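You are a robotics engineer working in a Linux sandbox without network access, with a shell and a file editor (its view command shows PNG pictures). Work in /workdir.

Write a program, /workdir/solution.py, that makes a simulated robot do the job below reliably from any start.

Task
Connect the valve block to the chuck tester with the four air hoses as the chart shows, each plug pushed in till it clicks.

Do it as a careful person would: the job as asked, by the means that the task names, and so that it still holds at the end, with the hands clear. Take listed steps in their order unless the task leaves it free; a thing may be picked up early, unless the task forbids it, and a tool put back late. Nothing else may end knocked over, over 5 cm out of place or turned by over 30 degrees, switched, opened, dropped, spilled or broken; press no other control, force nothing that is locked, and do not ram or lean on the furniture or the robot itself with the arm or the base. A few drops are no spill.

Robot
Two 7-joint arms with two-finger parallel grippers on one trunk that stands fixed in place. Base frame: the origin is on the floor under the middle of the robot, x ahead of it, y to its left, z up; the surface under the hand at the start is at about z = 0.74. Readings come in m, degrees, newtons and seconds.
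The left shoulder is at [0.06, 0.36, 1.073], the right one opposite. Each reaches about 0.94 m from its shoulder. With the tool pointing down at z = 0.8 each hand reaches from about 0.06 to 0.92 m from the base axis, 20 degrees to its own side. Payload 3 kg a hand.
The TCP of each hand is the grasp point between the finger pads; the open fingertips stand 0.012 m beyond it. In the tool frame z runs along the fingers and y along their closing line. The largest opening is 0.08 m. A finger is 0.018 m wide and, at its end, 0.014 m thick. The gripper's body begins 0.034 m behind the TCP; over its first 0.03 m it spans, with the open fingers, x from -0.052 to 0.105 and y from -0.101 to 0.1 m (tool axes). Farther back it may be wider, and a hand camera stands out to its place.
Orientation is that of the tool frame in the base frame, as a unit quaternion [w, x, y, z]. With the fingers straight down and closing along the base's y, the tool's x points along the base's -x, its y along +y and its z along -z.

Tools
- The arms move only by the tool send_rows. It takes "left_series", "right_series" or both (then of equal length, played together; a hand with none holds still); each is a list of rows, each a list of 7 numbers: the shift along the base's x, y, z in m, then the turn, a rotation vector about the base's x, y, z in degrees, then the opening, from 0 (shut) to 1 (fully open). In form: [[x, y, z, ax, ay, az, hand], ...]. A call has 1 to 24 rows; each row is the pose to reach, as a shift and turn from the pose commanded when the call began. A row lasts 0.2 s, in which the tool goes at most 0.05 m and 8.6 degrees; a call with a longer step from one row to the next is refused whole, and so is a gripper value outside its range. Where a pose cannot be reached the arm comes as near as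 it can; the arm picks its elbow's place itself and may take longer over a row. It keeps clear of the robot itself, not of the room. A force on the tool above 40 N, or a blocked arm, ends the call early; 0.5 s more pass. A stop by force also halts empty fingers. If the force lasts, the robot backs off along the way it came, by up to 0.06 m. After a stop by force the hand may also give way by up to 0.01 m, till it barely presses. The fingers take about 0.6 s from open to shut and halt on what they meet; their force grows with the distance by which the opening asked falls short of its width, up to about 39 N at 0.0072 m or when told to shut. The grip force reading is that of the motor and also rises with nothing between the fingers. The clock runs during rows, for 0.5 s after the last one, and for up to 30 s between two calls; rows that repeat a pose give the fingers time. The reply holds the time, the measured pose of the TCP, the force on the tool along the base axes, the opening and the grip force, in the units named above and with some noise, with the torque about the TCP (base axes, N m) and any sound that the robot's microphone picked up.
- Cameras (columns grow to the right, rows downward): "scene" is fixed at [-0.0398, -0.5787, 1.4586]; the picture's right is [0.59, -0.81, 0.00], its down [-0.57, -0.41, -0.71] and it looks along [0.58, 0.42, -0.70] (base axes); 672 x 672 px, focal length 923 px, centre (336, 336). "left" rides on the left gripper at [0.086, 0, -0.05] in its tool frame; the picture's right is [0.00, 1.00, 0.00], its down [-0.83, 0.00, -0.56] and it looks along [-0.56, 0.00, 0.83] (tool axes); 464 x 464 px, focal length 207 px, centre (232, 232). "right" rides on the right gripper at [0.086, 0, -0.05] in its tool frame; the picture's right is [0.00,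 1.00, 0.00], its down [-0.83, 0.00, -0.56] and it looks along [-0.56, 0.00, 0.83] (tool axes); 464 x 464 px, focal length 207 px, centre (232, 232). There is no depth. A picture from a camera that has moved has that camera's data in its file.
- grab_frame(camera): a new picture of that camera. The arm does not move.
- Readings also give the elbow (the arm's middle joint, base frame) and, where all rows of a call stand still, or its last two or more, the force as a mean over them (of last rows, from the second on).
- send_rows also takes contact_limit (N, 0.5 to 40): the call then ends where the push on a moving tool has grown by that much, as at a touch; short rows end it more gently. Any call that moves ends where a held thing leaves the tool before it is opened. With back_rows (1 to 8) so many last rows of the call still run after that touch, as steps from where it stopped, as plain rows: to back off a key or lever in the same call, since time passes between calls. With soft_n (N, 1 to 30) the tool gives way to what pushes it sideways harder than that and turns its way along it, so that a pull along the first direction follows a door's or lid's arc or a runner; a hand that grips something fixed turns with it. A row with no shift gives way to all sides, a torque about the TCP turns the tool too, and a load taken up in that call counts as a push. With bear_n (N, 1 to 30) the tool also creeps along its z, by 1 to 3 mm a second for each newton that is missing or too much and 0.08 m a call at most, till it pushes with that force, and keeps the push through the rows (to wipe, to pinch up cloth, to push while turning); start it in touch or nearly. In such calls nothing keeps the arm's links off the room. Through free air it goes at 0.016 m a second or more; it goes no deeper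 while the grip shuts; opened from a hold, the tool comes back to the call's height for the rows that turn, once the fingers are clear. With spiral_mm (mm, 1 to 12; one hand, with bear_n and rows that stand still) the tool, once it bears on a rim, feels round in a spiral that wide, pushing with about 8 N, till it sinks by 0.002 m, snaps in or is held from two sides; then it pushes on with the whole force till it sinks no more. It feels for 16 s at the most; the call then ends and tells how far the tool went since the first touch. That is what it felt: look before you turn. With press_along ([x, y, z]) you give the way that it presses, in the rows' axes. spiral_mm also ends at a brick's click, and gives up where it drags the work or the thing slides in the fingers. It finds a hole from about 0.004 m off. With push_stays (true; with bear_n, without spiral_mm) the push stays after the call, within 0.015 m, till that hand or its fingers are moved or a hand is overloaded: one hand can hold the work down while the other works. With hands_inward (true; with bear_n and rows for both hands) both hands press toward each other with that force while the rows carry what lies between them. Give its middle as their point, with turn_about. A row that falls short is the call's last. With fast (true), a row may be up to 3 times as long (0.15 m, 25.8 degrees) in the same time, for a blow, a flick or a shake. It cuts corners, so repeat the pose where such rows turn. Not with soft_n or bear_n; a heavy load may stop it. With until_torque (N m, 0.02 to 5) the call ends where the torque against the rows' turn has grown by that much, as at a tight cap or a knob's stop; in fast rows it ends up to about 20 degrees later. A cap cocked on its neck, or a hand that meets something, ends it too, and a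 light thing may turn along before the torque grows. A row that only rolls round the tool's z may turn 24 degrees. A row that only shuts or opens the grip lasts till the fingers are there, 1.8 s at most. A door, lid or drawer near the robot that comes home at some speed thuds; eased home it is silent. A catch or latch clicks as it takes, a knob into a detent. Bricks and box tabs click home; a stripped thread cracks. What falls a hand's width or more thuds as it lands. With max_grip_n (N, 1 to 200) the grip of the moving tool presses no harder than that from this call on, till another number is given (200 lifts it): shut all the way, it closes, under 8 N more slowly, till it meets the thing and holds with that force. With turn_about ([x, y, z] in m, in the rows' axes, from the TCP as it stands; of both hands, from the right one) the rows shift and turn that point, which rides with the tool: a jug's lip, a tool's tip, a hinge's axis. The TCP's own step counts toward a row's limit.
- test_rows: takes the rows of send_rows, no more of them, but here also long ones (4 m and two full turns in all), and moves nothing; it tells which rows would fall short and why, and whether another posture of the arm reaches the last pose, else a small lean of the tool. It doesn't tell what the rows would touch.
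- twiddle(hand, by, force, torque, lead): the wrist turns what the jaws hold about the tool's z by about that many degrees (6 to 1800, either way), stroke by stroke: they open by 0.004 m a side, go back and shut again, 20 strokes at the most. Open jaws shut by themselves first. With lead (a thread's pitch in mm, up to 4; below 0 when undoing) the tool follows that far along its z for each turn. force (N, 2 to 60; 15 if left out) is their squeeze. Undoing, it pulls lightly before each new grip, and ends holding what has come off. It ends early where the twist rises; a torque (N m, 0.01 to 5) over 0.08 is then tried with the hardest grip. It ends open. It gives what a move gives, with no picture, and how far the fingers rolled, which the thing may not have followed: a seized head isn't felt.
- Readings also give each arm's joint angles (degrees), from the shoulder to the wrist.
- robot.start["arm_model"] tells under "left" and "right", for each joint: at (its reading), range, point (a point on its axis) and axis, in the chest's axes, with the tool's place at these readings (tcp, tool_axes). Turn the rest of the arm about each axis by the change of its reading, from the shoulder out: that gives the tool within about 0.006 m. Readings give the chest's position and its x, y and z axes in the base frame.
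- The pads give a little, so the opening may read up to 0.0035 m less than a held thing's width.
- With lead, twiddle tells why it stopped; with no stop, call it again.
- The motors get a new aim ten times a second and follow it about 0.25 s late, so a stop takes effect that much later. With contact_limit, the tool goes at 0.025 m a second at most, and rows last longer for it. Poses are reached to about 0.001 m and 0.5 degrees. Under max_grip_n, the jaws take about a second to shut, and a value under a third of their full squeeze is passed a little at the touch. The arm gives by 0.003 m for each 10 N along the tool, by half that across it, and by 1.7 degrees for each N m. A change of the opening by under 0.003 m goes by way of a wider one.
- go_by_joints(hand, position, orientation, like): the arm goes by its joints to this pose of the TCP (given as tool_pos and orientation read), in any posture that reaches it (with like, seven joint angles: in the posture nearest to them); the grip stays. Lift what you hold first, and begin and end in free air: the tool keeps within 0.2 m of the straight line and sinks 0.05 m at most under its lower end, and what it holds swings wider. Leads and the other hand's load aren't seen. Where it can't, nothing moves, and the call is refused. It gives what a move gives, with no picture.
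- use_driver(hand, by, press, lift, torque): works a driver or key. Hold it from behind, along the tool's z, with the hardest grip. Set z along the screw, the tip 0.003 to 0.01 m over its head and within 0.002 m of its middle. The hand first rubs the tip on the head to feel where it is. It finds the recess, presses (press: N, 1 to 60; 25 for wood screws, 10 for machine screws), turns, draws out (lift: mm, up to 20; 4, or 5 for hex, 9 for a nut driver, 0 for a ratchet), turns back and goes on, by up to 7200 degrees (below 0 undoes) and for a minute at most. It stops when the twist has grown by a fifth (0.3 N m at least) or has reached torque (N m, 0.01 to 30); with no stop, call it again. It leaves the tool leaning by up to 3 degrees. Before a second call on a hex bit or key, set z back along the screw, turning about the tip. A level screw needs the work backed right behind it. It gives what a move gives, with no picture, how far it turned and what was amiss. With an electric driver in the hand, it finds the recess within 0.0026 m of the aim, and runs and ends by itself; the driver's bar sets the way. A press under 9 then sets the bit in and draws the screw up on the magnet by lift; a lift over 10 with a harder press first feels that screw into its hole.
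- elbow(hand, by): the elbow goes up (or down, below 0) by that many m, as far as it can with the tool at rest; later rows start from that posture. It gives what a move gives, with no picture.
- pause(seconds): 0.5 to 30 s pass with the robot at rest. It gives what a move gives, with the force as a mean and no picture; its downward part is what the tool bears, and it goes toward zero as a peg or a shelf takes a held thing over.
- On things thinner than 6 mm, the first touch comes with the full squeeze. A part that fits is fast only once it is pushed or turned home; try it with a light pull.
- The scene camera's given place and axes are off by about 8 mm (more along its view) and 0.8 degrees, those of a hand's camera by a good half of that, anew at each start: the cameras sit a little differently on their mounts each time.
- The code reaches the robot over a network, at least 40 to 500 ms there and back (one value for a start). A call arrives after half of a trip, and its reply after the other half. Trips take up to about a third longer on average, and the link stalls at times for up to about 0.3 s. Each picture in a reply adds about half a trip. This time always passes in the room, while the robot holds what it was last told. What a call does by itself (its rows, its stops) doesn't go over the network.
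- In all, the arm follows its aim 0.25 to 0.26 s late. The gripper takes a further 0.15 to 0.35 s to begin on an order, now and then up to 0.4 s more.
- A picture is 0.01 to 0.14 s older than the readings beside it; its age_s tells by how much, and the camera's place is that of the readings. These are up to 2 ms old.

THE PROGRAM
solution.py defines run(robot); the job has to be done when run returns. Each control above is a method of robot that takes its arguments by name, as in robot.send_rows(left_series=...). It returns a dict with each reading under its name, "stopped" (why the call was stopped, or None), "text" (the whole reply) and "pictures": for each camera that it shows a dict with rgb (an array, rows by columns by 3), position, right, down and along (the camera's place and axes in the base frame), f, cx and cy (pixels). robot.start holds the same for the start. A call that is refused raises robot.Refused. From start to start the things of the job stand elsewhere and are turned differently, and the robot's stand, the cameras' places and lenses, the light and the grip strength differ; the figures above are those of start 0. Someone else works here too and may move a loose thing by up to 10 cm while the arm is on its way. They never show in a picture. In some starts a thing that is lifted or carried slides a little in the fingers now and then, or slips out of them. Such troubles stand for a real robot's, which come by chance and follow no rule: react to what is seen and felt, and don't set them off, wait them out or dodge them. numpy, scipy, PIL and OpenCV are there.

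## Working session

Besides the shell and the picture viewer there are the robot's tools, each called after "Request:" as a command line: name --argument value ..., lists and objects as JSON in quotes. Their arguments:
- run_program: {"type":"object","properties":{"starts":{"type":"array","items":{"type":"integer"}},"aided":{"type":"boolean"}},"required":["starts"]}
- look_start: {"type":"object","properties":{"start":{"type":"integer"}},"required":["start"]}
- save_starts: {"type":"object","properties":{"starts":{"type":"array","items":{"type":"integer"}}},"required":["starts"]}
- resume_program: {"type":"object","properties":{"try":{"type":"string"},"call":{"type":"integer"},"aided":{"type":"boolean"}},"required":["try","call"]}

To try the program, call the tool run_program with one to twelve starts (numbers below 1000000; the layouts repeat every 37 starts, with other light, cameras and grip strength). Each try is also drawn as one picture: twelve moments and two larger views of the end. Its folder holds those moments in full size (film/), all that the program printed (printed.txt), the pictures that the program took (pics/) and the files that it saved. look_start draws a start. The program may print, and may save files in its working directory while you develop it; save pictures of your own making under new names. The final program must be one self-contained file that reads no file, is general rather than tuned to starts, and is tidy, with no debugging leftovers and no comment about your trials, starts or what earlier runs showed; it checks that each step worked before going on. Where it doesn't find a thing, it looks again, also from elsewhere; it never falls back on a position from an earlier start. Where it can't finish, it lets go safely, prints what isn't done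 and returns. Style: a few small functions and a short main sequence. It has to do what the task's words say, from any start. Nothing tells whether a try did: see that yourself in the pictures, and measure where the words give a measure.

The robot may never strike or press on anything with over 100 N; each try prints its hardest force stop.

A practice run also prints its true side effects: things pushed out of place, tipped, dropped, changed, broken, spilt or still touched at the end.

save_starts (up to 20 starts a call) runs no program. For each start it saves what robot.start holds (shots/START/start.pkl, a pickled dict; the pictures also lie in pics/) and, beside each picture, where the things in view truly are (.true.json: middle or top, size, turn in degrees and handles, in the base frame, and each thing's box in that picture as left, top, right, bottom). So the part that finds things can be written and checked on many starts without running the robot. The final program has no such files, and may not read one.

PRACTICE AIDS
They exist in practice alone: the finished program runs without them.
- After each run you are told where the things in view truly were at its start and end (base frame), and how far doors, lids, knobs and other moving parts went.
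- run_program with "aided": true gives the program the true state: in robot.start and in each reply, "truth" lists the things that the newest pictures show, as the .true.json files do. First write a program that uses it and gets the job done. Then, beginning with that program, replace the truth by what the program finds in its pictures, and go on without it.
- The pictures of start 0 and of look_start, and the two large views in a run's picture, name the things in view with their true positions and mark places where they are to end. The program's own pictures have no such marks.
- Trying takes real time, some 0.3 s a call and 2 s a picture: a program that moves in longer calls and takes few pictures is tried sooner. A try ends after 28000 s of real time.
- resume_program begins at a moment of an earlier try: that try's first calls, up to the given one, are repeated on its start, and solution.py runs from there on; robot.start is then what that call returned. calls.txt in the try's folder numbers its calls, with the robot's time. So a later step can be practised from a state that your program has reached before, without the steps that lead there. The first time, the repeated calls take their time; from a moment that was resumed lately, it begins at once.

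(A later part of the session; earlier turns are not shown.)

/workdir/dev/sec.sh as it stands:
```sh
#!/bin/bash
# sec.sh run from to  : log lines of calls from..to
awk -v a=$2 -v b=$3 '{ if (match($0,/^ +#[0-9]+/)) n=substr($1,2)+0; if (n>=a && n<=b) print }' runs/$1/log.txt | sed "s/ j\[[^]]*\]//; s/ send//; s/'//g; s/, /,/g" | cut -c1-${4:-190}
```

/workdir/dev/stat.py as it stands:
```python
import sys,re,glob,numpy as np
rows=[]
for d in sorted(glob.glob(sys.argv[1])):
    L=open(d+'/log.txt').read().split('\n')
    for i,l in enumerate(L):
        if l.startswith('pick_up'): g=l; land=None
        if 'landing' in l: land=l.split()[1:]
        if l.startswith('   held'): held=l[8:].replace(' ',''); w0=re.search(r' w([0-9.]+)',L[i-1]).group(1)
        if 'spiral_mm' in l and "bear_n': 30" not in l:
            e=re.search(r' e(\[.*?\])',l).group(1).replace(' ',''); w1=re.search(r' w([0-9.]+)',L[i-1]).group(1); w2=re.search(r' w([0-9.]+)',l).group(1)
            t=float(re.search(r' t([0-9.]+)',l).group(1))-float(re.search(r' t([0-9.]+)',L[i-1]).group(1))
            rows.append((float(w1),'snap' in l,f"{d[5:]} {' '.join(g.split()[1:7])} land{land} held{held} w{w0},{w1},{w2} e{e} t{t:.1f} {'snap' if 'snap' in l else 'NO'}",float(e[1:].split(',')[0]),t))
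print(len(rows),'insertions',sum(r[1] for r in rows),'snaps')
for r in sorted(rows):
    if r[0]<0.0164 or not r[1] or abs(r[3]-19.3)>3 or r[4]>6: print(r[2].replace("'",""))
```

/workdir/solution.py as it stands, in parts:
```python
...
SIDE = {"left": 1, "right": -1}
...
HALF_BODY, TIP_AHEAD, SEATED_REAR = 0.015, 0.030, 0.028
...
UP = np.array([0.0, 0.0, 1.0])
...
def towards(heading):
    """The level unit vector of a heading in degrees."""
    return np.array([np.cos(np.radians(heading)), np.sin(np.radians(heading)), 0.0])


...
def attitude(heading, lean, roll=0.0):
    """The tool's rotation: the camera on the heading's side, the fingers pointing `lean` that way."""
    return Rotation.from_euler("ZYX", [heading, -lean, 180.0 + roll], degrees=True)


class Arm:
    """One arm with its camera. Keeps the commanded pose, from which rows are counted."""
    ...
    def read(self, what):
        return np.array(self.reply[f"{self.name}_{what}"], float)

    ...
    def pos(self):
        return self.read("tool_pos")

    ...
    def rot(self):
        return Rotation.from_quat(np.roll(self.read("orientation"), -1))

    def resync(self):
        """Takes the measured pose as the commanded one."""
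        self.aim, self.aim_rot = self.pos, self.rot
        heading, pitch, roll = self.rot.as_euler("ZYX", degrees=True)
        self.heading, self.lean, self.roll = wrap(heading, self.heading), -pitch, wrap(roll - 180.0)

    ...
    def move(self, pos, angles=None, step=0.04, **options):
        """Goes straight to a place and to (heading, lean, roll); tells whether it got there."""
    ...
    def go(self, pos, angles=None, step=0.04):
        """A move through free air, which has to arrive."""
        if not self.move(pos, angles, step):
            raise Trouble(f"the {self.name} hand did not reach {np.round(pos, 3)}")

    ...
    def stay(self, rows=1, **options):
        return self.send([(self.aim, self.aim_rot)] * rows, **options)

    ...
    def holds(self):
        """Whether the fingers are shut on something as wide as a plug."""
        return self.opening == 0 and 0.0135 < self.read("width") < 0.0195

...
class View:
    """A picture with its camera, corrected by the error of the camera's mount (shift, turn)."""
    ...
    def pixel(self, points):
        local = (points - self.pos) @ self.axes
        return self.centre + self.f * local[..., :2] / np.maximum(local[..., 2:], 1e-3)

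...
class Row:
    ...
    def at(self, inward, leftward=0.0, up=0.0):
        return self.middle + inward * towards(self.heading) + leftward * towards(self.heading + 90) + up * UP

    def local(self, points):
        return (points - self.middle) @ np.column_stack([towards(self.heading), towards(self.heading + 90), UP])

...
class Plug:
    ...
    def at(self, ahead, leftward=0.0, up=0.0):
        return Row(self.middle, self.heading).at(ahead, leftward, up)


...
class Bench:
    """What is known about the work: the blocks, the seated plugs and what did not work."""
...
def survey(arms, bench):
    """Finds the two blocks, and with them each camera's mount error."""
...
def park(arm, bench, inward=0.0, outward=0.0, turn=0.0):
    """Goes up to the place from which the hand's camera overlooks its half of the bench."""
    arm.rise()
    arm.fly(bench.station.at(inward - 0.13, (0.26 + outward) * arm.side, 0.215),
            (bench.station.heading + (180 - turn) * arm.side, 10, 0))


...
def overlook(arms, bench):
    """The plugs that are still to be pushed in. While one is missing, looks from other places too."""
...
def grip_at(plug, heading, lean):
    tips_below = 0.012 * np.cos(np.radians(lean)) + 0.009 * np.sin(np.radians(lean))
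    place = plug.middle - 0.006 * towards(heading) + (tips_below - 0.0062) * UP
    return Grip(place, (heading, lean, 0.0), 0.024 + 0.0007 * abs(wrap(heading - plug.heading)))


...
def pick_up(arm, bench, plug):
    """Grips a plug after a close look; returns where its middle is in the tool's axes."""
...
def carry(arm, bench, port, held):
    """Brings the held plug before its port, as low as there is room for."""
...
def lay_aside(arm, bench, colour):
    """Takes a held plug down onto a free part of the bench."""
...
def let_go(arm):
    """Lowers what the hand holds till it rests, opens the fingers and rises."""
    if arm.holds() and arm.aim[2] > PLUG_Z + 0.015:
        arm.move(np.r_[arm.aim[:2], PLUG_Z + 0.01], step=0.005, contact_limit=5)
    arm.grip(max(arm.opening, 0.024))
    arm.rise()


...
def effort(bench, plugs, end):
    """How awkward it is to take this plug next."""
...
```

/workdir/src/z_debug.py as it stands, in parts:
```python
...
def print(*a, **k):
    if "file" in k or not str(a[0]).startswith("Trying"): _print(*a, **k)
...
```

View /workdir/v/b.png

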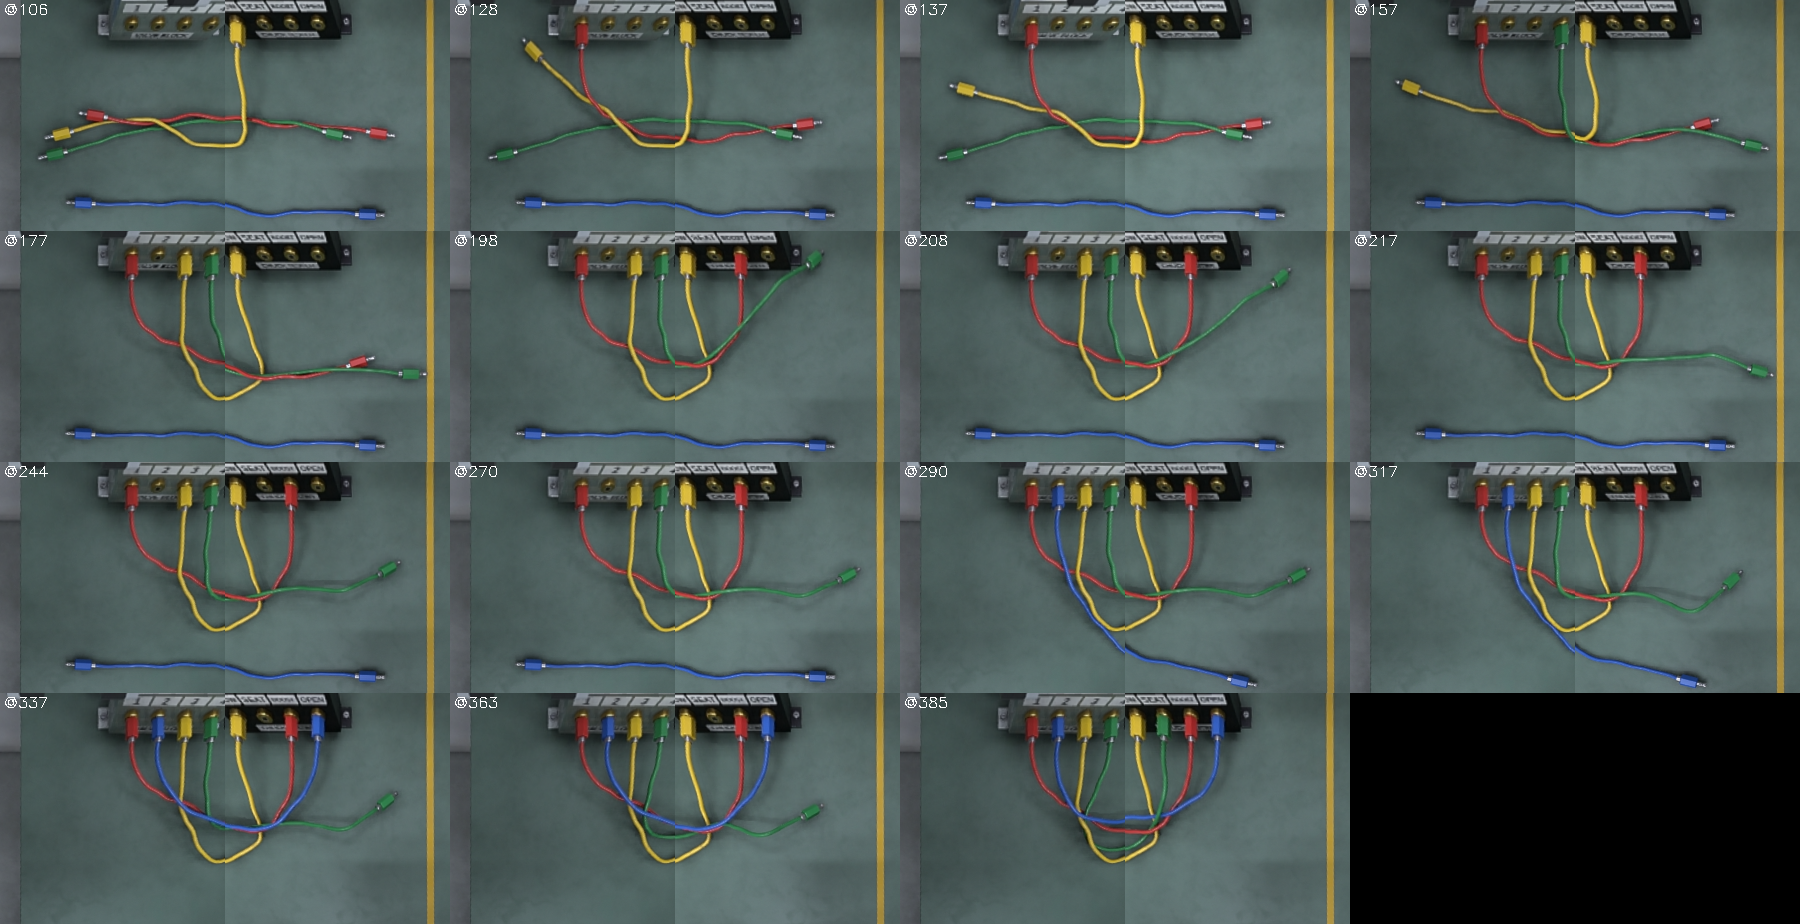

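View /workdir/v/a.png

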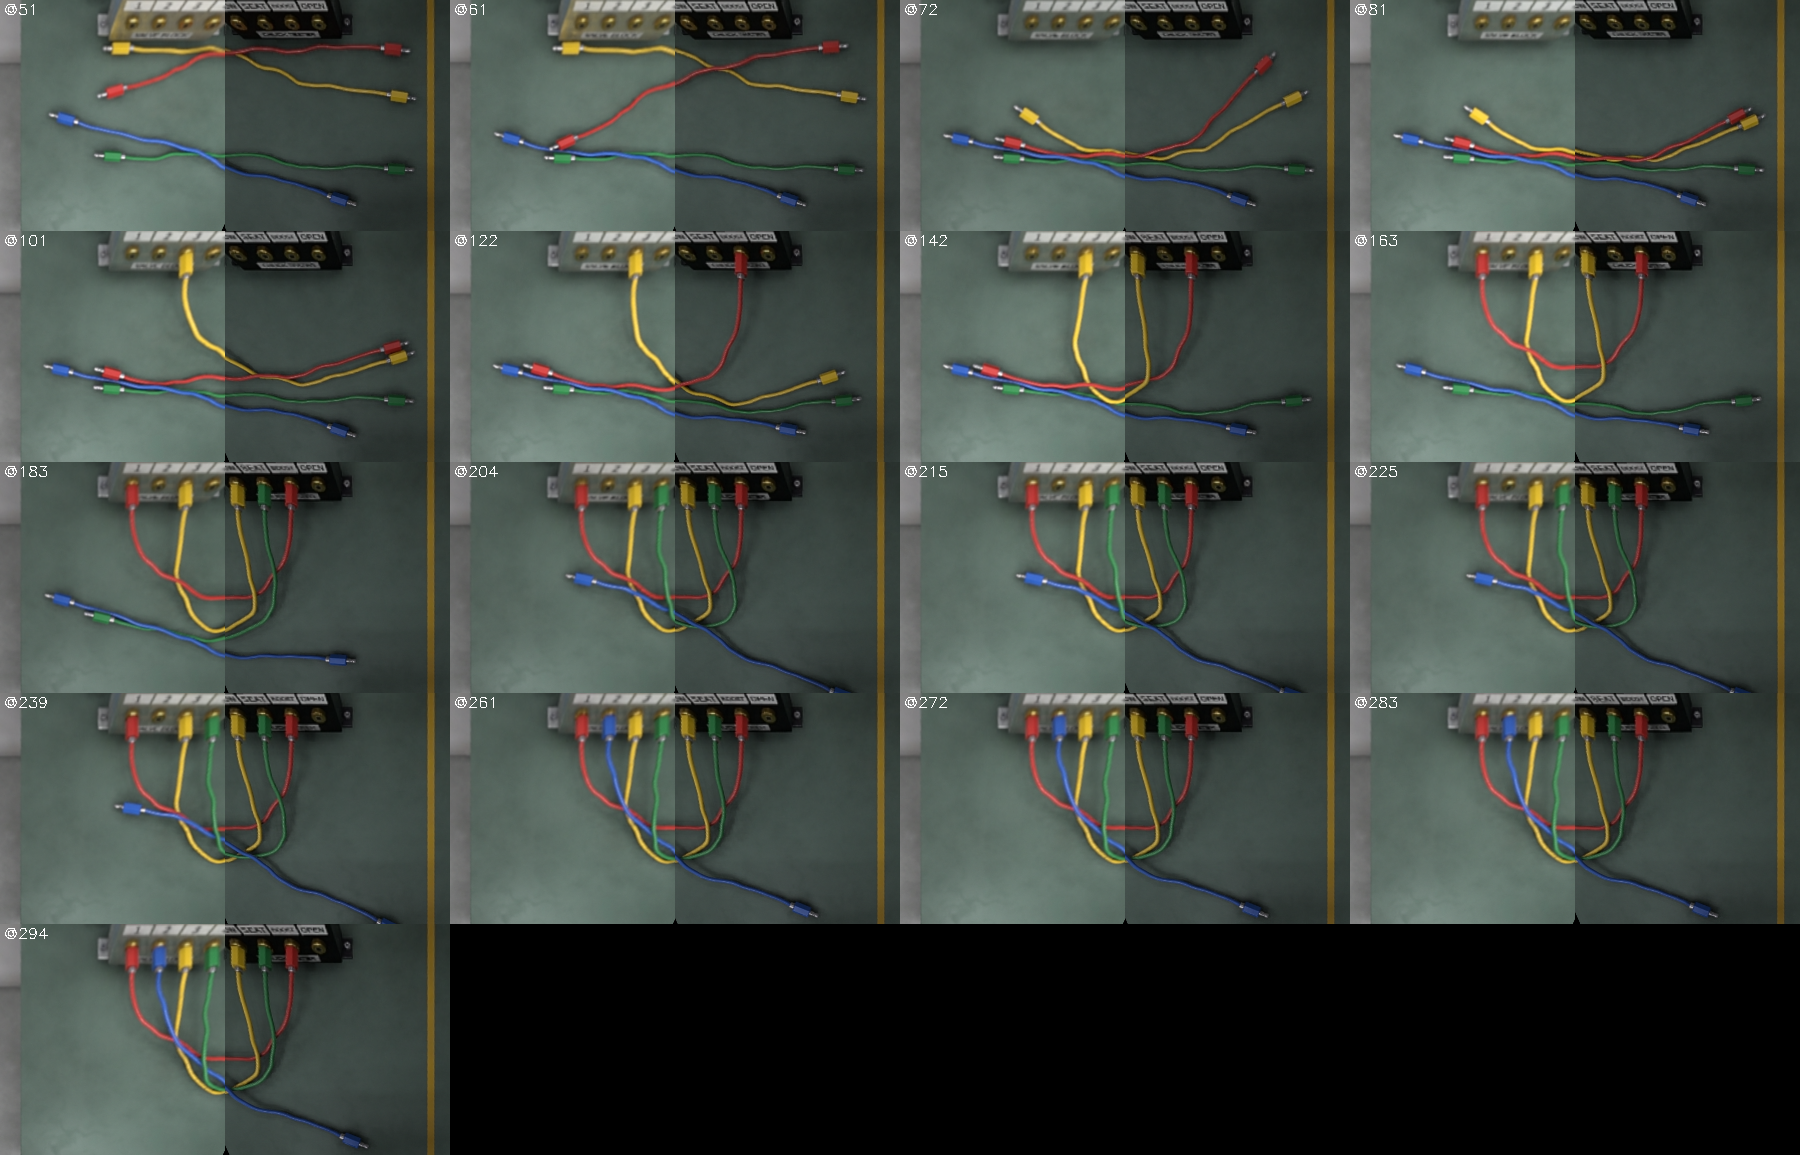

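```bash
cd /workdir && awk '{ if (match($0,/^ +#[0-9]+/)) n=substr($1,2)+0; if ((n>=260 && n<=270)|| n>=336) print }' runs/019_start19/log.txt | cut -c1-230; dev/sec.sh 019_start7 217 234 250
```

```text
   #260 t439.5 send l n13 pos[441.8, 150.7, 999.2] e[0.3, 0.1, -0.6] F[0.5, 0.0, -0.2] w0.0241 j[0, -10, 27, 138, 10, 60, 20]   
overlook @260  
    bR[-296, -215]h247s0.97
   effort ('blue', 'right') 0.5
pick_up @262 right blue [-296.5, -214.8] h247 s0.97
   #263 t443.1 send r n10 pos[305.5, -316.9, 856.9] e[-0.8, 1.2, 0.7] F[-1.0, 0.0, 0.2] w0.0798 j[16, -16, 0, 174, -25, 39, -29]   
   #264 t443.9 send r n1 pos[305.9, -317.0, 857.1] e[-0.4, 1.1, 0.9] F[0.3, -0.1, -0.2] w0.0798 j[16, -17, 0, 174, -25, 39, -29]   
   landing 0.0 0
   #266 t445.8 send r n1 pos[302.7, -316.0, 831.9] e[-0.0, 1.1, 0.7] F[0.5, 0.4, -0.7] w0.0236 j[14, -10, 0, 174, -30, 32, -25]   
   #267 t447.3 send r n2 pos[282.5, -316.6, 795.9] e[6.9, 0.5, 13.7] F[-0.1, 0.2, 0.9] w0.0236 j[75, -3, -64, 174, -46, 26, -11]   
!! pick_up: the right hand did not reach [ 0.276 -0.317  0.782]
   #268 t448.5 send r n3 pos[282.5, -316.6, 796.0] e[0.0, 0.0, 0.1] F[-0.1, 0.1, 0.5] w0.0236 j[75, -3, -64, 174, -46, 26, -11]   
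   #269 t449.4 send r n2 pos[307.1, -316.2, 861.0] e[0.4, 0.4, 1.0] F[0.6, 0.6, 0.1] w0.0236 j[66, -28, -58, 171, -52, 53, -11]   
   #270 t452.1 send r n10 pos[439.5, -369.2, 999.5] e[-0.1, 0.2, -0.3] F[0.0, -0.7, -1.2] w0.0236 j[55, -31, -55, 146, -25, 66, 20]   
   #336 t544.5 send r n3 pos[275.4, -316.3, 756.4] e[-0.3, 0.6, 0.7] F[0.1, 1.0, -0.6] w0.0171 j[20, 11, -10, 170, -59, 18, 1]   
   held [3.2, -0.0, 10.2]
   #337 t545.8 send r n4 pos[296.6, -316.2, 801.1] e[0.1, 0.7, 0.4] F[-0.3, 0.4, -0.2] w0.0171 j[19, -2, -6, 172, -40, 26, -16]   
carry @337 right 
   #338 t549.7 send r n16 pos[459.7, -279.2, 800.9] e[-0.4, 0.2, 0.4] F[-0.1, 0.4, -0.7] w0.0171 j[8, 18, -5, 142, -130, 0, -46]   
   #339 t551.1 send r n4 pos[518.5, -279.3, 797.9] e[-0.1, 0.4, -0.1] F[-0.8, -0.2, -0.6] w0.0171 j[18, 25, -17, 132, -119, -7, -57]   
   #340 t552.6 send r n1 pos[518.2, -279.0, 798.1] e[-0.4, 0.7, 0.1] F[1.3, -0.5, -0.3] w0.0171 j[18, 25, -17, 133, -119, -7, -57]   
push_in @340 right 
   #341 t553.3 send r n1 pos[529.8, -280.2, 794.1] e[-0.0, -0.2, 0.2] F[-0.3, 0.2, -0.1] w0.0171 j[19, 27, -19, 130, -118, -8, -57]   
   #342 t557.6 send r n1 pos[548.6, -279.9, 793.6] e[18.8, 0.1, -0.3] F[-0.4, -0.3, -1.0] w0.0171 j[29, 32, -30, 125, -115, -15, -56] {'bear_n': 22, 'spiral_mm': 6, 'press_along': [0.9999933715748991, -0.0036409897371241415, 0.0]}
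   #343 t559.1 send r n3 pos[548.6, -279.9, 793.5] e[0.0, 0.0, -0.1] F[1.0, 0.3, 0.3] w0.0241 j[29, 32, -30, 125, -115, -16, -56]   
   #344 t560.1 send r n2 pos[549.6, -279.3, 859.6] e[1.0, 0.6, -0.4] F[0.1, -0.1, -0.3] w0.0241 j[48, 31, -50, 123, -124, -26, -42]   
   #345 t562.0 send r n13 pos[521.8, -300.9, 893.6] e[27.7, 23.8, -36.3] F[0.7, 0.3, -0.5] w0.0241 j[54, 30, -48, 116, -164, -33, 42]   
   #346 t563.0 send r n4 pos[500.8, -318.5, 921.2] e[61.2, 50.9, -78.6] F[0.6, 0.6, -0.5] w0.0241 j[62, 24, -58, 122, -165, -32, 39]   
   #347 t564.4 send l n3 pos[441.5, 150.3, 999.5] e[0.0, -0.3, -0.3] F[1.0, -0.5, -0.3] w0.0241 j[0, -10, 27, 139, 10, 60, 20]   
   #348 t565.5 send r n3 pos[500.9, -318.3, 921.2] e[0.1, 0.2, 0.0] F[-0.1, -0.3, 0.5] w0.0241 j[62, 24, -58, 122, -165, -33, 39]   
SUMMARY ~rL J ~yL J ~rR yL rR+50 yR rL+5 gR gL-45 bR !pick_up@210 J bR !pick_up@221 bL !check_hold@235 bL+5 (30) bR !pick_up@267 J bR !pick_up@278 J bR !pick_up@289 J bR !pick_up@300 J bR !pick_up@311 J bR !pick_up@322 J bR
   #219 t395.3 r n11 pos[453.5,-365.4,855.5] e[-1.0,0.5,-0.7] F[-0.4,1.5,0.0] w0.0796   
   #220 t396.2 r n1 pos[453.7,-365.3,855.4] e[-0.8,0.6,-0.8] F[0.0,0.0,-1.5] w0.0796   
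   landing 0.0 0
   #222 t398.4 r n1 pos[454.5,-361.3,830.4] e[-0.3,0.4,-0.8] F[-0.8,-1.6,-0.2] w0.0245   
   #223 t399.5 r n2 pos[454.0,-362.0,782.0] e[-0.8,-0.3,-0.2] F[0.1,-0.5,-0.2] w0.0245   
   #224 t400.4 r n1 pos[454.0,-362.4,781.9] e[-0.8,-0.7,-0.3] F[0.5,-1.4,-0.8] w0.0245   
   #225 t402.9 r n9 pos[454.4,-361.8,756.3] e[-0.8,-0.5,0.0] F[0.1,0.5,0.3] w0.0245 {contact_limit: 5}  
   #226 t404.6 r n3 pos[454.4,-361.8,756.2] e[-0.8,-0.5,-0.1] F[-0.6,-1.0,-0.4] w0.0151   
   held [2.6,-0.0,9.7]
   #227 t406.0 r n4 pos[454.3,-361.3,800.4] e[-0.9,-0.0,-0.9] F[-0.2,-0.4,-0.2] w0.0151   
carry @227 right 
   #228 t409.7 r n15 pos[509.0,-149.5,800.0] e[-0.7,0.0,-0.6] F[0.3,-0.3,0.3] w0.0151   
   #229 t411.2 r n4 pos[567.9,-149.4,797.3] e[-1.1,0.2,-0.6] F[0.2,0.6,0.2] w0.0152   
   #230 t412.1 r n1 pos[568.0,-149.4,797.3] e[-1.0,0.2,-0.6] F[-0.2,-0.2,-0.3] w0.0152   
push_in @230 right 
   #231 t412.9 r n1 pos[580.0,-149.4,794.0] e[-0.5,0.3,-0.1] F[-0.2,0.1,0.0] w0.0151   
   #232 t418.6 r n1 pos[586.4,-149.9,799.4] e[5.9,-0.2,5.3] F[-1.6,0.1,-0.2] w0.0151 {bear_n: 22,spiral_mm: 6,press_along: [0.9999988067475772,-0.0015448311952370756,0.0]}  stopped in row 1 (right hand): it sank and bears again,or is held fro
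   #233 t435.7 r n1 pos[590.2,-152.3,806.8] e[3.8,-2.4,7.4] F[-10.4,4.8,-0.7] w0.0151 {bear_n: 30,spiral_mm: 6,press_along: [0.9999988067475772,-0.0015448311952370756,0.0]}  
!! push_in: the plug did not click in
lay_aside @233 right 
   #234 t437.9 r n8 pos[553.7,-155.9,808.2] e[3.5,-3.7,1.4] F[0.8,-0.4,0.3] w0.0151   
```

```bash
cd /workdir && python dev/stat.py 'runs/018_*' | cut -c1-170; python - <<'EOF'
import re,glob,numpy as np
J=[]
for d in sorted(glob.glob('runs/01[89]_*')):
    for l in open(d+'/log.txt'):
        if "'bear_n': 22" in l:
            j=eval(re.search(r' j(\[.*?\])',l).group(1)); J.append(j)
            if abs(j[4])>60 or j[5]<8: print(d[5:],l.split()[0],l.split()[3],j)
J=np.array(J); print(len(J)); print(np.percentile(abs(J),[0,10,50,90,100],axis=0))
EOF
cat src/t_survey.py; ls runs/019_start7 | head; grep -n "push_in @" runs/019_start10/log.txt runs/019_start13/log.txt runs/019_start18/log.txt| cut -d/ -f2- | tr '\n' ' '
```

```text
103 insertions 95 snaps
018_start13 @446 right red [-54.0, -160.3] h328 land[0.0, 0] held[1.0,0.0,8.7] w0.0149,0.0149,0.0148 e[14.5,1.2,-1.6] t3.8 snap
018_start6 @204 left red [-72.2, 267.9] h100 land[0.0, 0] held[1.0,-0.0,13.2] w0.0166,0.0149,0.0149 e[17.8,1.1,2.3] t3.9 snap
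018_start9 @196 right yellow [-102.0, -223.0] h296 land[0.0, 0] held[-2.0,0.0,8.8] w0.015,0.015,0.015 e[15.0,1.4,-2.5] t4.8 snap
018_start13 @300 right red [-99.5, -200.9] h302 land[0.03, 15] held[0.8,0.0,8.8] w0.0151,0.0151,0.015 e[23.6,0.8,-4.6] t9.3 snap
018_start13 @480 right blue [-131.5, -183.3] h332 land[0.0, 0] held[0.1,-0.0,8.0] w0.0151,0.0151,0.0151 e[18.3,0.2,-2.3] t4.0 snap
018_start7 @127 right green [-169.5, -310.3] h256 land[0.0, 0] held[0.9,0.0,8.8] w0.0171,0.0151,0.0151 e[18.6,-0.1,1.2] t4.1 snap
018_start13 @274 right red [-85.7, -200.5] h302 land[0.0, 0] held[0.2,-0.0,8.6] w0.0152,0.0152,0.0152 e[11.7,0.7,5.5] t8.9 NO
018_start2 @417 right blue [-109.4, -125.7] h11 land[0.08, 40] held[-0.7,-0.0,9.0] w0.0171,0.0153,0.0153 e[8.2,-18.3,13.4] t6.9 NO
018_start11 @223 left red [-251.2, 211.3] h99 land[0.0, 0] held[0.8,-0.0,8.7] w0.0153,0.0153,0.0153 e[18.0,0.3,-1.2] t4.3 snap
018_start2 @192 left red [-221.0, 204.0] h95 land[0.0, 0] held[0.3,-0.0,9.0] w0.0153,0.0153,0.0155 e[18.7,0.1,-0.1] t4.3 snap
018_start13 @238 right blue [-62.3, -144.3] h316 land[0.02, -10] held[-1.4,0.0,8.8] w0.0154,0.0154,0.0153 e[7.5,0.2,-1.1] t5.4 NO
018_start9 @216 left red [-211.8, 208.6] h81 land[0.0, 0] held[1.2,0.0,8.6] w0.0154,0.0154,0.0153 e[19.7,-0.4,-0.2] t4.6 snap
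018_start12 @266 right yellow [-76.3, -198.8] h326 land[0.0, 0] held[-1.2,-0.0,8.0] w0.0158,0.0155,0.0155 e[11.1,-0.4,-4.1] t6.7 NO
018_start14 @204 left red [-126.5, 216.1] h55 land[0.0, 0] held[1.1,-0.0,9.0] w0.0163,0.0162,0.0153 e[20.3,-1.3,-1.2] t4.2 snap
018_start13 @124 right green [-205.1, -310.6] h280 land[0.01, -5] held[0.2,0.0,9.1] w0.0167,0.0167,0.0167 e[19.2,-0.3,0.9] t13.5 snap
018_start2 @103 right green [-222.6, -298.3] h277 land[0.05, 25] held[-0.3,-0.0,9.8] w0.0169,0.0169,0.0171 e[24.5,0.8,0.3] t4.7 NO
018_start13 @165 right yellow [-110.3, -201.4] h312 land[0.0, 0] held[-0.4,0.0,9.2] w0.0171,0.0171,0.0171 e[13.9,0.3,1.5] t4.0 NO
018_start2 @372 right blue [-85.6, -132.6] h4 land[0.08, 30] held[-0.7,-0.0,9.0] w0.0171,0.0171,0.017 e[14.2,-1.1,-0.8] t4.2 NO
018_start15 @175 left red [-92.3, 247.5] h63 land[0.0, 0] held[0.3,-0.0,8.6] w0.0171,0.0171,0.0171 e[18.5,0.5,0.5] t6.2 snap
018_start2 @172 right red [-132.3, -302.5] h277 land[0.0, 0] held[0.4,0.0,8.6] w0.017,0.0171,0.0171 e[18.7,-0.0,0.0] t6.1 snap
018_start7 @86 right yellow [-85.6, -263.1] h257 land[0.0, 0] held[0.9,-0.0,8.2] w0.0172,0.0172,0.0172 e[18.4,-0.9,-0.3] t12.2 snap
018_start2 @298 right green [-101.0, -133.2] h343 land[0.09, -40] held[0.1,0.0,8.6] w0.0172,0.0173,0.0147 e[1.2,-1.3,2.3] t7.4 NO
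018_start12 @189 left yellow [-77.7, 252.5] h74 land[0.0, 0] held[-1.9,-0.0,10.3] w0.0173,0.0173,0.0173 e[16.2,-0.9,-0.0] t3.8 snap
018_start6 @72 left green [-260.8, 264.9] h95 land[0.0, 0] held[0.6,-0.0,8.4] w0.0175,0.0175,0.0169 e[18.7,2.0,1.2] t10.6 snap
018_start10 #100 r [-12, 46, 36, 109, -71, 32, -106]
018_start10 #121 l [-12, 54, 45, 103, -78, 40, -101]
018_start10 #141 l [-15, 50, 42, 107, -78, 35, -102]
018_start10 #162 r [-6, 47, 34, 106, -68, 31, -105]
018_start10 #182 l [-21, 45, 38, 114, -73, 28, -109]
018_start10 #212 r [-14, 40, 28, 116, -70, 22, -109]
018_start10 #232 l [-13, 44, 34, 111, -72, 27, -106]
018_start11 #95 r [14, 32, 15, 123, -66, 18, -93]
018_start11 #116 l [2, 32, 22, 126, -73, 19, -91]
018_start11 #136 l [-5, 31, 24, 129, -79, 18, -89]
018_start11 #156 r [14, 36, 20, 118, -66, 23, -91]
018_start11 #176 r [1, 30, 19, 129, -75, 15, -92]
018_start11 #196 l [-16, 31, 31, 131, -87, 19, -89]
018_start11 #217 r [1, 32, 23, 126, -75, 19, -90]
018_start11 #237 l [-29, 33, 38, 133, -92, 21, -90]
018_start12 #123 l [-9, 46, 40, 112, -78, 34, -94]
018_start12 #143 r [-14, 42, 38, 118, -79, 29, -96]
018_start12 #163 r [-26, 40, 40, 124, -83, 26, -100]
018_start12 #183 l [-16, 40, 37, 120, -80, 26, -97]
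018_start12 #203 l [-10, 41, 36, 118, -97, 28, -77]
018_start12 #223 r [-21, 41, 40, 121, -82, 28, -97]
018_start12 #260 l [-16, 37, 31, 123, -77, 21, -100]
018_start12 #280 r [-10, 44, 39, 117, -98, 32, -76]
018_start13 #77 l [0, 39, 34, 118, -76, 29, -87]
018_start13 #118 l [8, 46, 35, 108, -71, 37, -88]
018_start13 #139 r [-10, 28, 20, 133, -83, 11, -93]
018_start13 #159 l [6, 42, 33, 114, -71, 32, -89]
018_start13 #179 r [-12, 30, 28, 131, -86, 17, -88]
018_start13 #201 r [-28, 31, 33, 134, -89, 16, -95]
018_start13 #222 l [2, 34, 26, 123, -73, 23, -89]
018_start13 #253 r [-14, 26, 17, 132, -144, 10, -39]
018_start13 #288 r [4, 25, 0, 135, -89, 1, -87]
018_start13 #315 r [-2, 26, 7, 136, -63, 6, -113]
018_start13 #461 r [-4, 26, 8, 135, -88, 5, -89]
018_start13 #494 r [-6, 27, 5, 134, -93, 0, -88]
018_start14 #77 l [14, 47, 27, 100, -61, 33, -98]
018_start14 #97 r [-16, 34, 26, 126, -76, 16, -103]
018_start14 #117 l [12, 43, 24, 106, -61, 29, -99]
018_start14 #137 l [8, 41, 24, 111, -63, 26, -99]
018_start14 #157 r [-28, 34, 28, 128, -81, 13, -108]
018_start14 #178 r [-26, 35, 32, 127, -83, 17, -103]
018_start14 #198 r [-20, 39, 36, 123, -81, 24, -98]
018_start14 #218 l [5, 38, 22, 116, -64, 22, -101]
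018_start15 #88 l [6, 40, 31, 115, -70, 31, -89]
018_start15 #108 r [-18, 34, 36, 130, -85, 22, -90]
018_start15 #128 r [-17, 37, 40, 127, -85, 27, -88]
018_start15 #148 l [2, 37, 30, 120, -73, 27, -89]
018_start15 #168 r [-28, 34, 40, 132, -90, 22, -91]
018_start15 #189 l [-4, 32, 26, 128, -77, 20, -90]
018_start15 #209 l [-7, 37, 35, 123, -78, 27, -89]
018_start15 #229 r [-12, 27, 18, 134, -84, 9, -95]
018_start16 #108 r [-74, -82, 107, 130, 104, 56, -208]
018_start16 #129 r [0, 31, 22, 127, -74, 18, -92]
018_start16 #149 l [4, 37, 28, 120, -71, 26, -90]
018_start16 #183 l [3, 41, 34, 115, -73, 32, -88]
018_start16 #203 l [-8, 33, 30, 127, -80, 22, -89]
018_start16 #223 r [-10, 29, 21, 132, -82, 12, -93]
018_start16 #243 l [-7, 37, 35, 124, -77, 27, -89]
018_start16 #263 r [-25, 30, 32, 134, -87, 16, -96]
018_start2 #97 l [4, 41, 33, 115, -73, 31, -88]
018_start2 #118 r [-9, 31, 26, 129, -80, 17, -92]
018_start2 #145 r [-8, 33, 31, 127, -80, 22, -89]
018_start2 #166 l [1, 38, 32, 120, -74, 29, -88]
018_start2 #186 r [-18, 31, 30, 132, -86, 17, -92]
018_start2 #206 l [-7, 33, 29, 127, -80, 21, -89]
018_start2 #226 l [-6, 37, 34, 124, -79, 27, -88]
018_start2 #246 r [-150, -27, 159, 141, -45, -7, -122]
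018_start2 #313 r [4, 27, 12, 133, -80, 10, -86]
018_start2 #366 r [5, 28, 11, 131, -74, 10, -93]
018_start2 #388 r [-1, 26, 6, 135, -81, 5, -99]
018_start2 #443 l [-6, 35, 34, 125, -72, 22, -90]
018_start6 #86 l [7, 46, 36, 108, -70, 36, -90]
018_start6 #106 l [2, 38, 31, 119, -73, 29, -88]
018_start6 #135 r [-21, 34, 37, 130, -86, 22, -91]
018_start6 #156 l [8, 40, 30, 114, -70, 30, -88]
018_start6 #177 r [-13, 29, 23, 133, -83, 13, -94]
018_start6 #219 l [2, 33, 27, 124, -70, 23, -91]
018_start6 #255 r [-10, 26, 9, 135, -88, 3, -96]
018_start6 #275 r [-20, 28, 24, 134, -87, 12, -95]
018_start7 #100 r [-2, 36, 23, 120, -70, 19, -101]
018_start7 #141 r [-7, 34, 24, 123, -70, 18, -103]
018_start7 #181 r [-12, 34, 24, 125, -73, 15, -104]
018_start7 #201 l [6, 34, 14, 121, -64, 16, -102]
018_start7 #221 l [5, 37, 21, 117, -64, 21, -101]
018_start7 #241 r [-20, 33, 26, 127, -78, 15, -104]
018_start8 #94 l [5, 41, 32, 115, -73, 30, -88]
018_start8 #115 r [-6, 30, 24, 130, -78, 16, -92]
018_start8 #136 r [-18, 31, 30, 132, -87, 17, -91]
018_start8 #156 r [-17, 37, 40, 126, -84, 27, -89]
018_start8 #176 l [1, 38, 32, 120, -74, 28, -89]
018_start8 #197 l [-8, 33, 31, 128, -76, 22, -92]
018_start8 #217 l [-14, 40, 42, 123, -82, 32, -88]
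018_start8 #237 r [-152, -26, 162, 141, -37, -5, -130]
018_start9 #88 l [-76, -74, 111, 128, 98, 46, -205]
018_start9 #109 r [-4, 28, 17, 132, -78, 11, -95]
018_start9 #129 l [6, 35, 24, 121, -71, 23, -89]
018_start9 #149 r [-11, 35, 35, 126, -81, 24, -89]
018_start9 #169 l [2, 33, 24, 125, -74, 20, -90]
018_start9 #190 r [-15, 34, 34, 129, -84, 21, -89]
018_start9 #210 r [-10, 39, 40, 124, -101, 32, -70]
018_start9 #230 l [-9, 30, 24, 131, -82, 16, -90]
019_start10 #85 l [-23, 45, 40, 114, -77, 29, -107]
019_start10 #121 r [-15, 44, 34, 114, -75, 26, -104]
019_start10 #142 l [-12, 48, 39, 108, -74, 34, -104]
019_start10 #163 r [-6, 45, 34, 110, -73, 29, -102]
019_start10 #189 r [-4, 46, 33, 107, -68, 31, -104]
019_start10 #209 l [-6, 49, 37, 104, -72, 34, -102]
019_start10 #229 r [-6, 43, 29, 110, -64, 27, -109]
019_start10 #249 r [-13, 40, 26, 116, -69, 20, -111]
019_start10 #269 l [-11, 43, 32, 112, -69, 26, -107]
019_start13 #78 r [4, 27, 11, 132, -78, 10, -91]
019_start13 #130 l [0, 36, 28, 123, -77, 24, -87]
019_start13 #150 l [6, 41, 32, 114, -72, 32, -87]
019_start13 #171 r [-4, 26, 9, 135, -86, 5, -92]
019_start13 #191 l [11, 44, 31, 109, -68, 35, -89]
019_start13 #211 r [-18, 30, 28, 133, -86, 15, -93]
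019_start13 #231 l [4, 37, 29, 119, -71, 27, -90]
019_start13 #251 r [-158, -26, 160, 143, -48, -9, -126]
019_start17 #96 l [-3, 31, 25, 128, -70, 19, -96]
019_start17 #117 r [0, 31, 22, 128, -76, 18, -91]
019_start17 #137 l [-1, 38, 33, 119, -74, 28, -89]
019_start17 #158 r [-20, 31, 33, 131, -61, 20, -116]
019_start17 #202 l [2, 42, 35, 115, -74, 32, -88]
019_start17 #222 l [-5, 36, 33, 124, -79, 25, -87]
019_start17 #242 r [-11, 32, 28, 130, -81, 18, -91]
019_start17 #262 r [-21, 29, 28, 134, -86, 14, -96]
019_start18 #97 l [10, 37, 16, 117, -63, 19, -100]
019_start18 #118 r [-10, 31, 15, 128, -72, 9, -108]
019_start18 #138 r [-9, 34, 24, 124, -73, 18, -101]
019_start18 #179 r [-17, 34, 28, 126, -75, 18, -104]
019_start18 #199 r [-34, 36, 34, 128, -81, 17, -110]
019_start18 #220 l [10, 40, 21, 112, -63, 25, -98]
019_start19 #96 l [6, 41, 32, 114, -71, 31, -88]
019_start19 #117 r [-10, 26, 15, 135, -82, 8, -97]
019_start19 #137 r [-18, 33, 34, 131, -87, 20, -89]
019_start19 #158 l [2, 34, 26, 124, -71, 22, -92]
019_start19 #178 r [6, 26, 4, 134, -76, 5, -96]
019_start19 #199 l [12, 43, 30, 109, -66, 33, -90]
019_start19 #255 l [10, 34, 24, 121, -90, 27, -69]
019_start19 #342 r [29, 32, -30, 125, -115, -15, -56]
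019_start2 #97 l [3, 37, 29, 120, -72, 26, -89]
019_start2 #118 r [-10, 28, 22, 133, -84, 13, -91]
019_start2 #138 l [-4, 32, 26, 128, -79, 20, -89]
019_start2 #158 r [-13, 35, 35, 127, -84, 24, -86]
019_start2 #178 l [1, 42, 36, 115, -76, 33, -87]
019_start2 #198 l [-6, 36, 34, 124, -79, 26, -87]
019_start2 #219 r [-11, 31, 28, 130, -82, 18, -90]
019_start2 #239 r [-157, -26, 164, 138, -61, -4, -109]
019_start20 #168 r [-5, 41, 33, 115, -74, 28, -96]
019_start20 #188 r [-8, 39, 31, 119, -75, 24, -97]
019_start20 #208 r [-12, 36, 30, 122, -76, 21, -98]
019_start20 #228 l [10, 38, 19, 115, -61, 22, -100]
019_start20 #248 l [0, 32, 16, 125, -67, 14, -104]
019_start20 #268 r [-18, 36, 31, 125, -76, 20, -102]
019_start20 #288 l [-2, 34, 22, 122, -68, 19, -102]
019_start21 #156 l [-13, 43, 45, 121, -84, 35, -86]
019_start21 #176 r [5, 31, 18, 127, -72, 16, -91]
019_start21 #196 l [-23, 35, 39, 131, -89, 23, -88]
019_start21 #216 r [-1, 29, 19, 130, -77, 15, -91]
019_start21 #236 l [-141, -29, 164, 134, -43, 2, -112]
019_start21 #257 r [-13, 30, 26, 132, -86, 15, -90]
019_start21 #287 r [9, 33, 19, 124, -70, 19, -91]
019_start21 #317 l [6, 31, 19, 126, -71, 18, -92]
019_start23 #87 l [4, 45, 32, 107, -68, 33, -96]
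019_start23 #108 r [-1, 35, 22, 121, -68, 19, -100]
019_start23 #128 l [2, 41, 28, 112, -67, 27, -98]
019_start23 #148 r [-6, 34, 22, 124, -69, 17, -103]
019_start23 #168 r [-12, 33, 23, 126, -73, 16, -104]
019_start23 #188 l [-2, 36, 24, 120, -72, 19, -98]
019_start23 #208 l [-1, 39, 27, 117, -70, 24, -97]
019_start23 #228 r [-18, 33, 25, 127, -78, 14, -104]
019_start24 #77 l [9, 44, 34, 109, -70, 35, -88]
019_start24 #98 r [-21, 28, 26, 135, -83, 12, -99]
019_start24 #118 l [2, 34, 26, 123, -74, 23, -89]
019_start24 #138 r [-22, 34, 38, 131, -87, 23, -90]
019_start24 #159 l [9, 40, 29, 114, -69, 30, -89]
019_start24 #179 l [6, 37, 27, 119, -71, 26, -89]
019_start24 #199 r [-11, 28, 22, 133, -82, 12, -94]
019_start24 #219 r [-2, 26, 1, 136, -84, 0, -97]
019_start6 #97 l [-2, 36, 30, 123, -77, 25, -87]
019_start6 #117 l [4, 42, 34, 114, -74, 33, -86]
019_start6 #138 r [3, 25, 2, 136, -80, 2, -97]
019_start6 #160 r [-11, 30, 26, 131, -83, 17, -90]
019_start6 #180 l [8, 45, 36, 108, -71, 37, -88]
019_start6 #200 l [2, 38, 31, 119, -74, 28, -88]
019_start6 #220 r [-24, 32, 34, 133, -89, 18, -91]
019_start6 #241 r [-13, 26, 12, 136, -84, 4, -100]
019_start7 #86 r [0, 35, 22, 121, -68, 20, -100]
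019_start7 #152 l [7, 44, 29, 108, -66, 32, -96]
019_start7 #172 l [3, 41, 28, 112, -66, 28, -98]
019_start7 #193 r [-7, 32, 19, 127, -75, 13, -99]
019_start7 #232 r [-6, 32, 23, 126, -74, 17, -98]
019_start7 #259 r [-12, 34, 30, 125, -73, 22, -101]
019_start7 #285 l [0, 38, 26, 117, -69, 24, -98]
019_start7 #305 r [-19, 36, 36, 125, -82, 23, -95]
019_start7 #332 r [-29, 36, 36, 127, -85, 20, -100]
019_start7 #352 r [-22, 38, 39, 124, -82, 26, -96]
019_start7 #378 r [-23, 40, 41, 124, -89, 27, -90]
204
[[  0.   25.    0.   99.   37.    0.   39. ]
 [  2.   28.   15.  110.   64.   10.   88. ]
 [  9.   35.   29.  124.   75.   22.   93. ]
 [ 22.7  44.   39.  134.   87.   32.  105.7]
 [158.   82.  164.  143.  144.   56.  208. ]]
def run(robot):
    arms = {n: Arm(robot, n) for n in SIDE}
    for arm in arms.values():
        arm.go([0.45, -0.05 + 0.22 * arm.side, 1.02], lean=-8)
    station = spot_station([a.look() for a in arms.values()])
    def park(arm): arm.go(station.at(-0.13, 0.26 * arm.side, 0.215), 180 * arm.side, 10)
    for arm in arms.values(): park(arm)
    for arm in arms.values():
        b = station.block(arm.name); s = arm.side
        for inward, out, up, turn, lean in ((-0.04, 0.0, 0.10, 205, -5), (-0.05, 0.0, 0.065, 180, -18), (-0.05, 0.0, 0.07, 150, -15), (-0.115, -0.03, 0.06, 85, 15), (-0.15, 0.0, 0.06, 0, 30)):
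            arm.go(b.at(inward, out * s, up), station.heading + turn * s, lean)
            arm.stay()
            arm.snap()
        j = arm.read("joint angles")
        park(arm)
        arm.stay()
        arm.snap()
        print(j, arm.read("joint angles"))
calls.txt
film
film.png
log.pkl
log.txt
pics
printed.txt
solution.py
019_start10/log.txt:88:push_in @83 left  019_start10/log.txt:144:push_in @119 right  019_start10/log.txt:175:push_in @140 left  019_start10/log.txt:205:push_in @161 right  019_start10/log.txt:242:push_in @187 right  019_start10/log.txt:270:push_in @207 left  019_start10/log.txt:297:push_in @227 right  019_start10/log.txt:323:push_in @247 right  019_start10/log.txt:348:push_in @267 left  019_start13/log.txt:80:push_in @76 right  019_start13/log.txt:146:push_in @128 left  019_start13/log.txt:176:push_in @148 left  019_start13/log.txt:206:push_in @169 right  019_start13/log.txt:234:push_in @189 left  019_start13/log.txt:261:push_in @209 right  019_start13/log.txt:287:push_in @229 left  019_start13/log.txt:312:push_in @249 right  019_start18/log.txt:79:push_in @75 left  019_start18/log.txt:110:push_in @95 left  019_start18/log.txt:141:push_in @116 right  019_start18/log.txt:170:push_in @136 right  019_start18/log.txt:198:push_in @156 left  019_start18/log.txt:226:push_in @177 right  019_start18/log.txt:252:push_in @197 right  019_start18/log.txt:278:push_in @218 left  
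```

```bash
cd /workdir && cat > src/t_side.py <<'EOF'

def run(robot):
    arms = {n: Arm(robot, n) for n in SIDE}
    h = min(arms.values(), key=lambda a: a.pos[2]); o = max(arms.values(), key=lambda a: a.pos[2])
    p = h.pos
    o.go(p + [-0.03, 0.2 * o.side, 0.14], (90 * o.side, -30, 0))
    o.go(p + [0.0, 0.17 * o.side, 0.01], (-90 * o.side + 360 * (o.heading * o.side > 0) * 0 , 0, 0)) if 0 else None
    o.go(p + [-0.03, 0.13 * o.side, 0.02], (90 * o.side, -38, 0))
    o.stay(2)
    r = robot.grab_frame(camera=o.name); pic = r["pictures"][o.name]
    v = View(pic, np.zeros(6)); c = v.pixel(p + [0.01, 0, 0])
    im = cv2.resize(cv2.getRectSubPix(np.asarray(pic["rgb"]), (120, 80), tuple(map(float, c))), None, fx=5, fy=5, interpolation=cv2.INTER_CUBIC)
    cv2.imwrite("side.png", im[..., ::-1]); print(v.pos - p, h.lean)
EOF
cat src/[a-g]_*.py src/t_side.py > solution.py
```

```text
(no output)
```

Request:
resume_program --try "019_start7" --call 230

```text
start 7: the program ran to its end; ended at 469 s after 4 calls; force stops 2, the hardest at 40 N; side effects: none; picture: runs/020_start7/film.png
truly, at the start (base frame, m): red air hose middle [0.533, -0.082, 0.747]; red hose plug middle [0.612, 0.149, 0.748], turned -179.0 degrees; red hose plug middle [0.471, -0.317, 0.748], turned 11.0 degrees; blue air hose middle [0.337, -0.06, 0.744]; blue hose plug middle [0.347, 0.185, 0.748], turned -169.0 degrees; yellow air hose middle [0.574, -0.089, 0.744]; yellow hose plug middle [0.52, 0.15, 0.748], turned -157.0 degrees; yellow hose plug middle [0.602, -0.332, 0.748], turned -156.0 degrees; green air hose middle [0.498, 0.003, 0.747]; green hose plug middle [0.454, 0.242, 0.748], turned 16.0 degrees; green hose plug middle [0.467, -0.235, 0.748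], turned 161.0 degrees; hose chart middle [0.848, -0.102, 0.873], turned -88.0 degrees; brass height sleeve middle [0.54, -0.56, 0.794], turned -90.0 degrees
truly, at the end (base frame, m): red air hose middle [0.451, -0.04, 0.748]; red hose plug middle [0.473, 0.204, 0.749], turned -3.0 degrees; red hose plug middle [0.418, -0.284, 0.748], turned 175.0 degrees; blue air hose middle [0.337, -0.06, 0.744]; blue hose plug middle [0.347, 0.185, 0.748], turned -169.0 degrees; blue hose plug middle [0.326, -0.306, 0.748], turned -173.0 degrees; yellow air hose middle [0.473, 0.026, 0.755]; yellow hose plug middle [0.472, 0.254, 0.748], turned -14.0 degrees; yellow hose plug middle [0.61, -0.11, 0.785], turned -91.0 degrees; green air hose middle [0.468, -0.016, 0.744]; green hose plug middle [0.432, 0.226, 0.748], turned 177.0 degrees; green hose plug middle [0.459, -0.26, 0.748], turned 167.0 degrees; hose chart middle [0.848, -0.102, 0.873], turned -88.0 degrees; brass height sleeve middle [0.54, -0.56, 0.794], turned -90.0 degrees; round anvil middle [0.42, -0.56, 0.757], turned -90.0 degrees; anvil holder middle [0.42, -0.56, 0.747], turned -90.0 degrees
[-0.0302  0.2281  0.0061] 20.280927742588414
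```

```bash
cd /workdir && cat > src/t_tilt.py <<'EOF'

_plan = plan_grip
def trial(arm, bench, plug, delta, dz, mode):
    global plan_grip
    lean = 37 if delta > 0 else 20
    plan_grip = lambda bench, name, plug, *a: grip_at(plug, _plan(bench, name, plug).angles[0], lean)
    try: held = pick_up(arm, bench, plug)
    finally: plan_grip = _plan
    port = bench.port(plug.colour, arm.name)
    tip = held + 0.03 * arm.rot.inv().apply(towards(arm.heading))
    arm.go(arm.aim + 0.05 * UP, (arm.heading, lean - delta, 0), step=0.015)
    held = tip + arm.rot.inv().apply(dz * UP - 0.03 * towards(arm.heading))
    w = arm.read("width")
    carry(arm, bench, port, held)
    arm.go(port.at(-TIP_AHEAD - 0.004) - arm.rot.apply(held) + 0.5 * (arm.aim - arm.pos))
    tip = held + 0.03 * arm.rot.inv().apply(towards(arm.heading))
    out = []
    def rep(tag):
        arm.resync()
        e = port.local(arm.pos + arm.rot.apply(tip)) * 1000
        out.append(f"{tag}[{e[0]:.0f},{e[1]:.0f},{e[2]:.0f}]" + ("SNAP" if "snap" in str(arm.reply.get("heard")) else ""))
        return "SNAP" in out[-1]
    def push(f):
        arm.stay(bear_n=f, spiral_mm=6, press_along=towards(port.heading).tolist()); return rep(f"p{f}")
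    ok = push(22)
    for k in range(2):
        if ok: break
        if mode == "tilt" and port.local(arm.pos + arm.rot.apply(tip))[0] < 0.005:
            ang = (arm.heading, arm.lean + 12, 0)
            arm.move(arm.pos + arm.rot.apply(tip) - attitude(*ang).apply(tip), ang, step=0.002); rep("t")
        ok = push(30)
    print(delta, dz, mode, w, *out)
    arm.go(arm.aim - 0.03 * towards(port.heading), step=0.004)
    arm.go(arm.aim + 0.01 * UP, (arm.heading, lean, 0))

def run(robot):
    arms = {name: Arm(robot, name) for name in SIDE}
    bench = Bench(); survey(arms, bench)
    for delta, dz in ((17, 0.0045), (17, 0), (22, 0.0045), (10, 0.004), (-15, -0.004), (-22, 0)):
        for mode in ("plain", "tilt"):
            plugs = overlook(arms, bench)
            end = min((e for e in plugs if plan_grip(bench, e[1], plugs[e]) and e[0] != "blue"), key=lambda e: effort(bench, plugs, e))
            arm = arms[end[1]]
            try: trial(arm, bench, plugs[end], delta, dz, mode)
            except Trouble as t: print(delta, dz, mode, t)
            if arm.holds():
                with suppress(Trouble): lay_aside(arm, bench, end[0])
            let_go(arm); park(arm, bench)
EOF
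cat src/[a-g]_*.py src/t_tilt.py > solution.py
```

```text
(no output)
```

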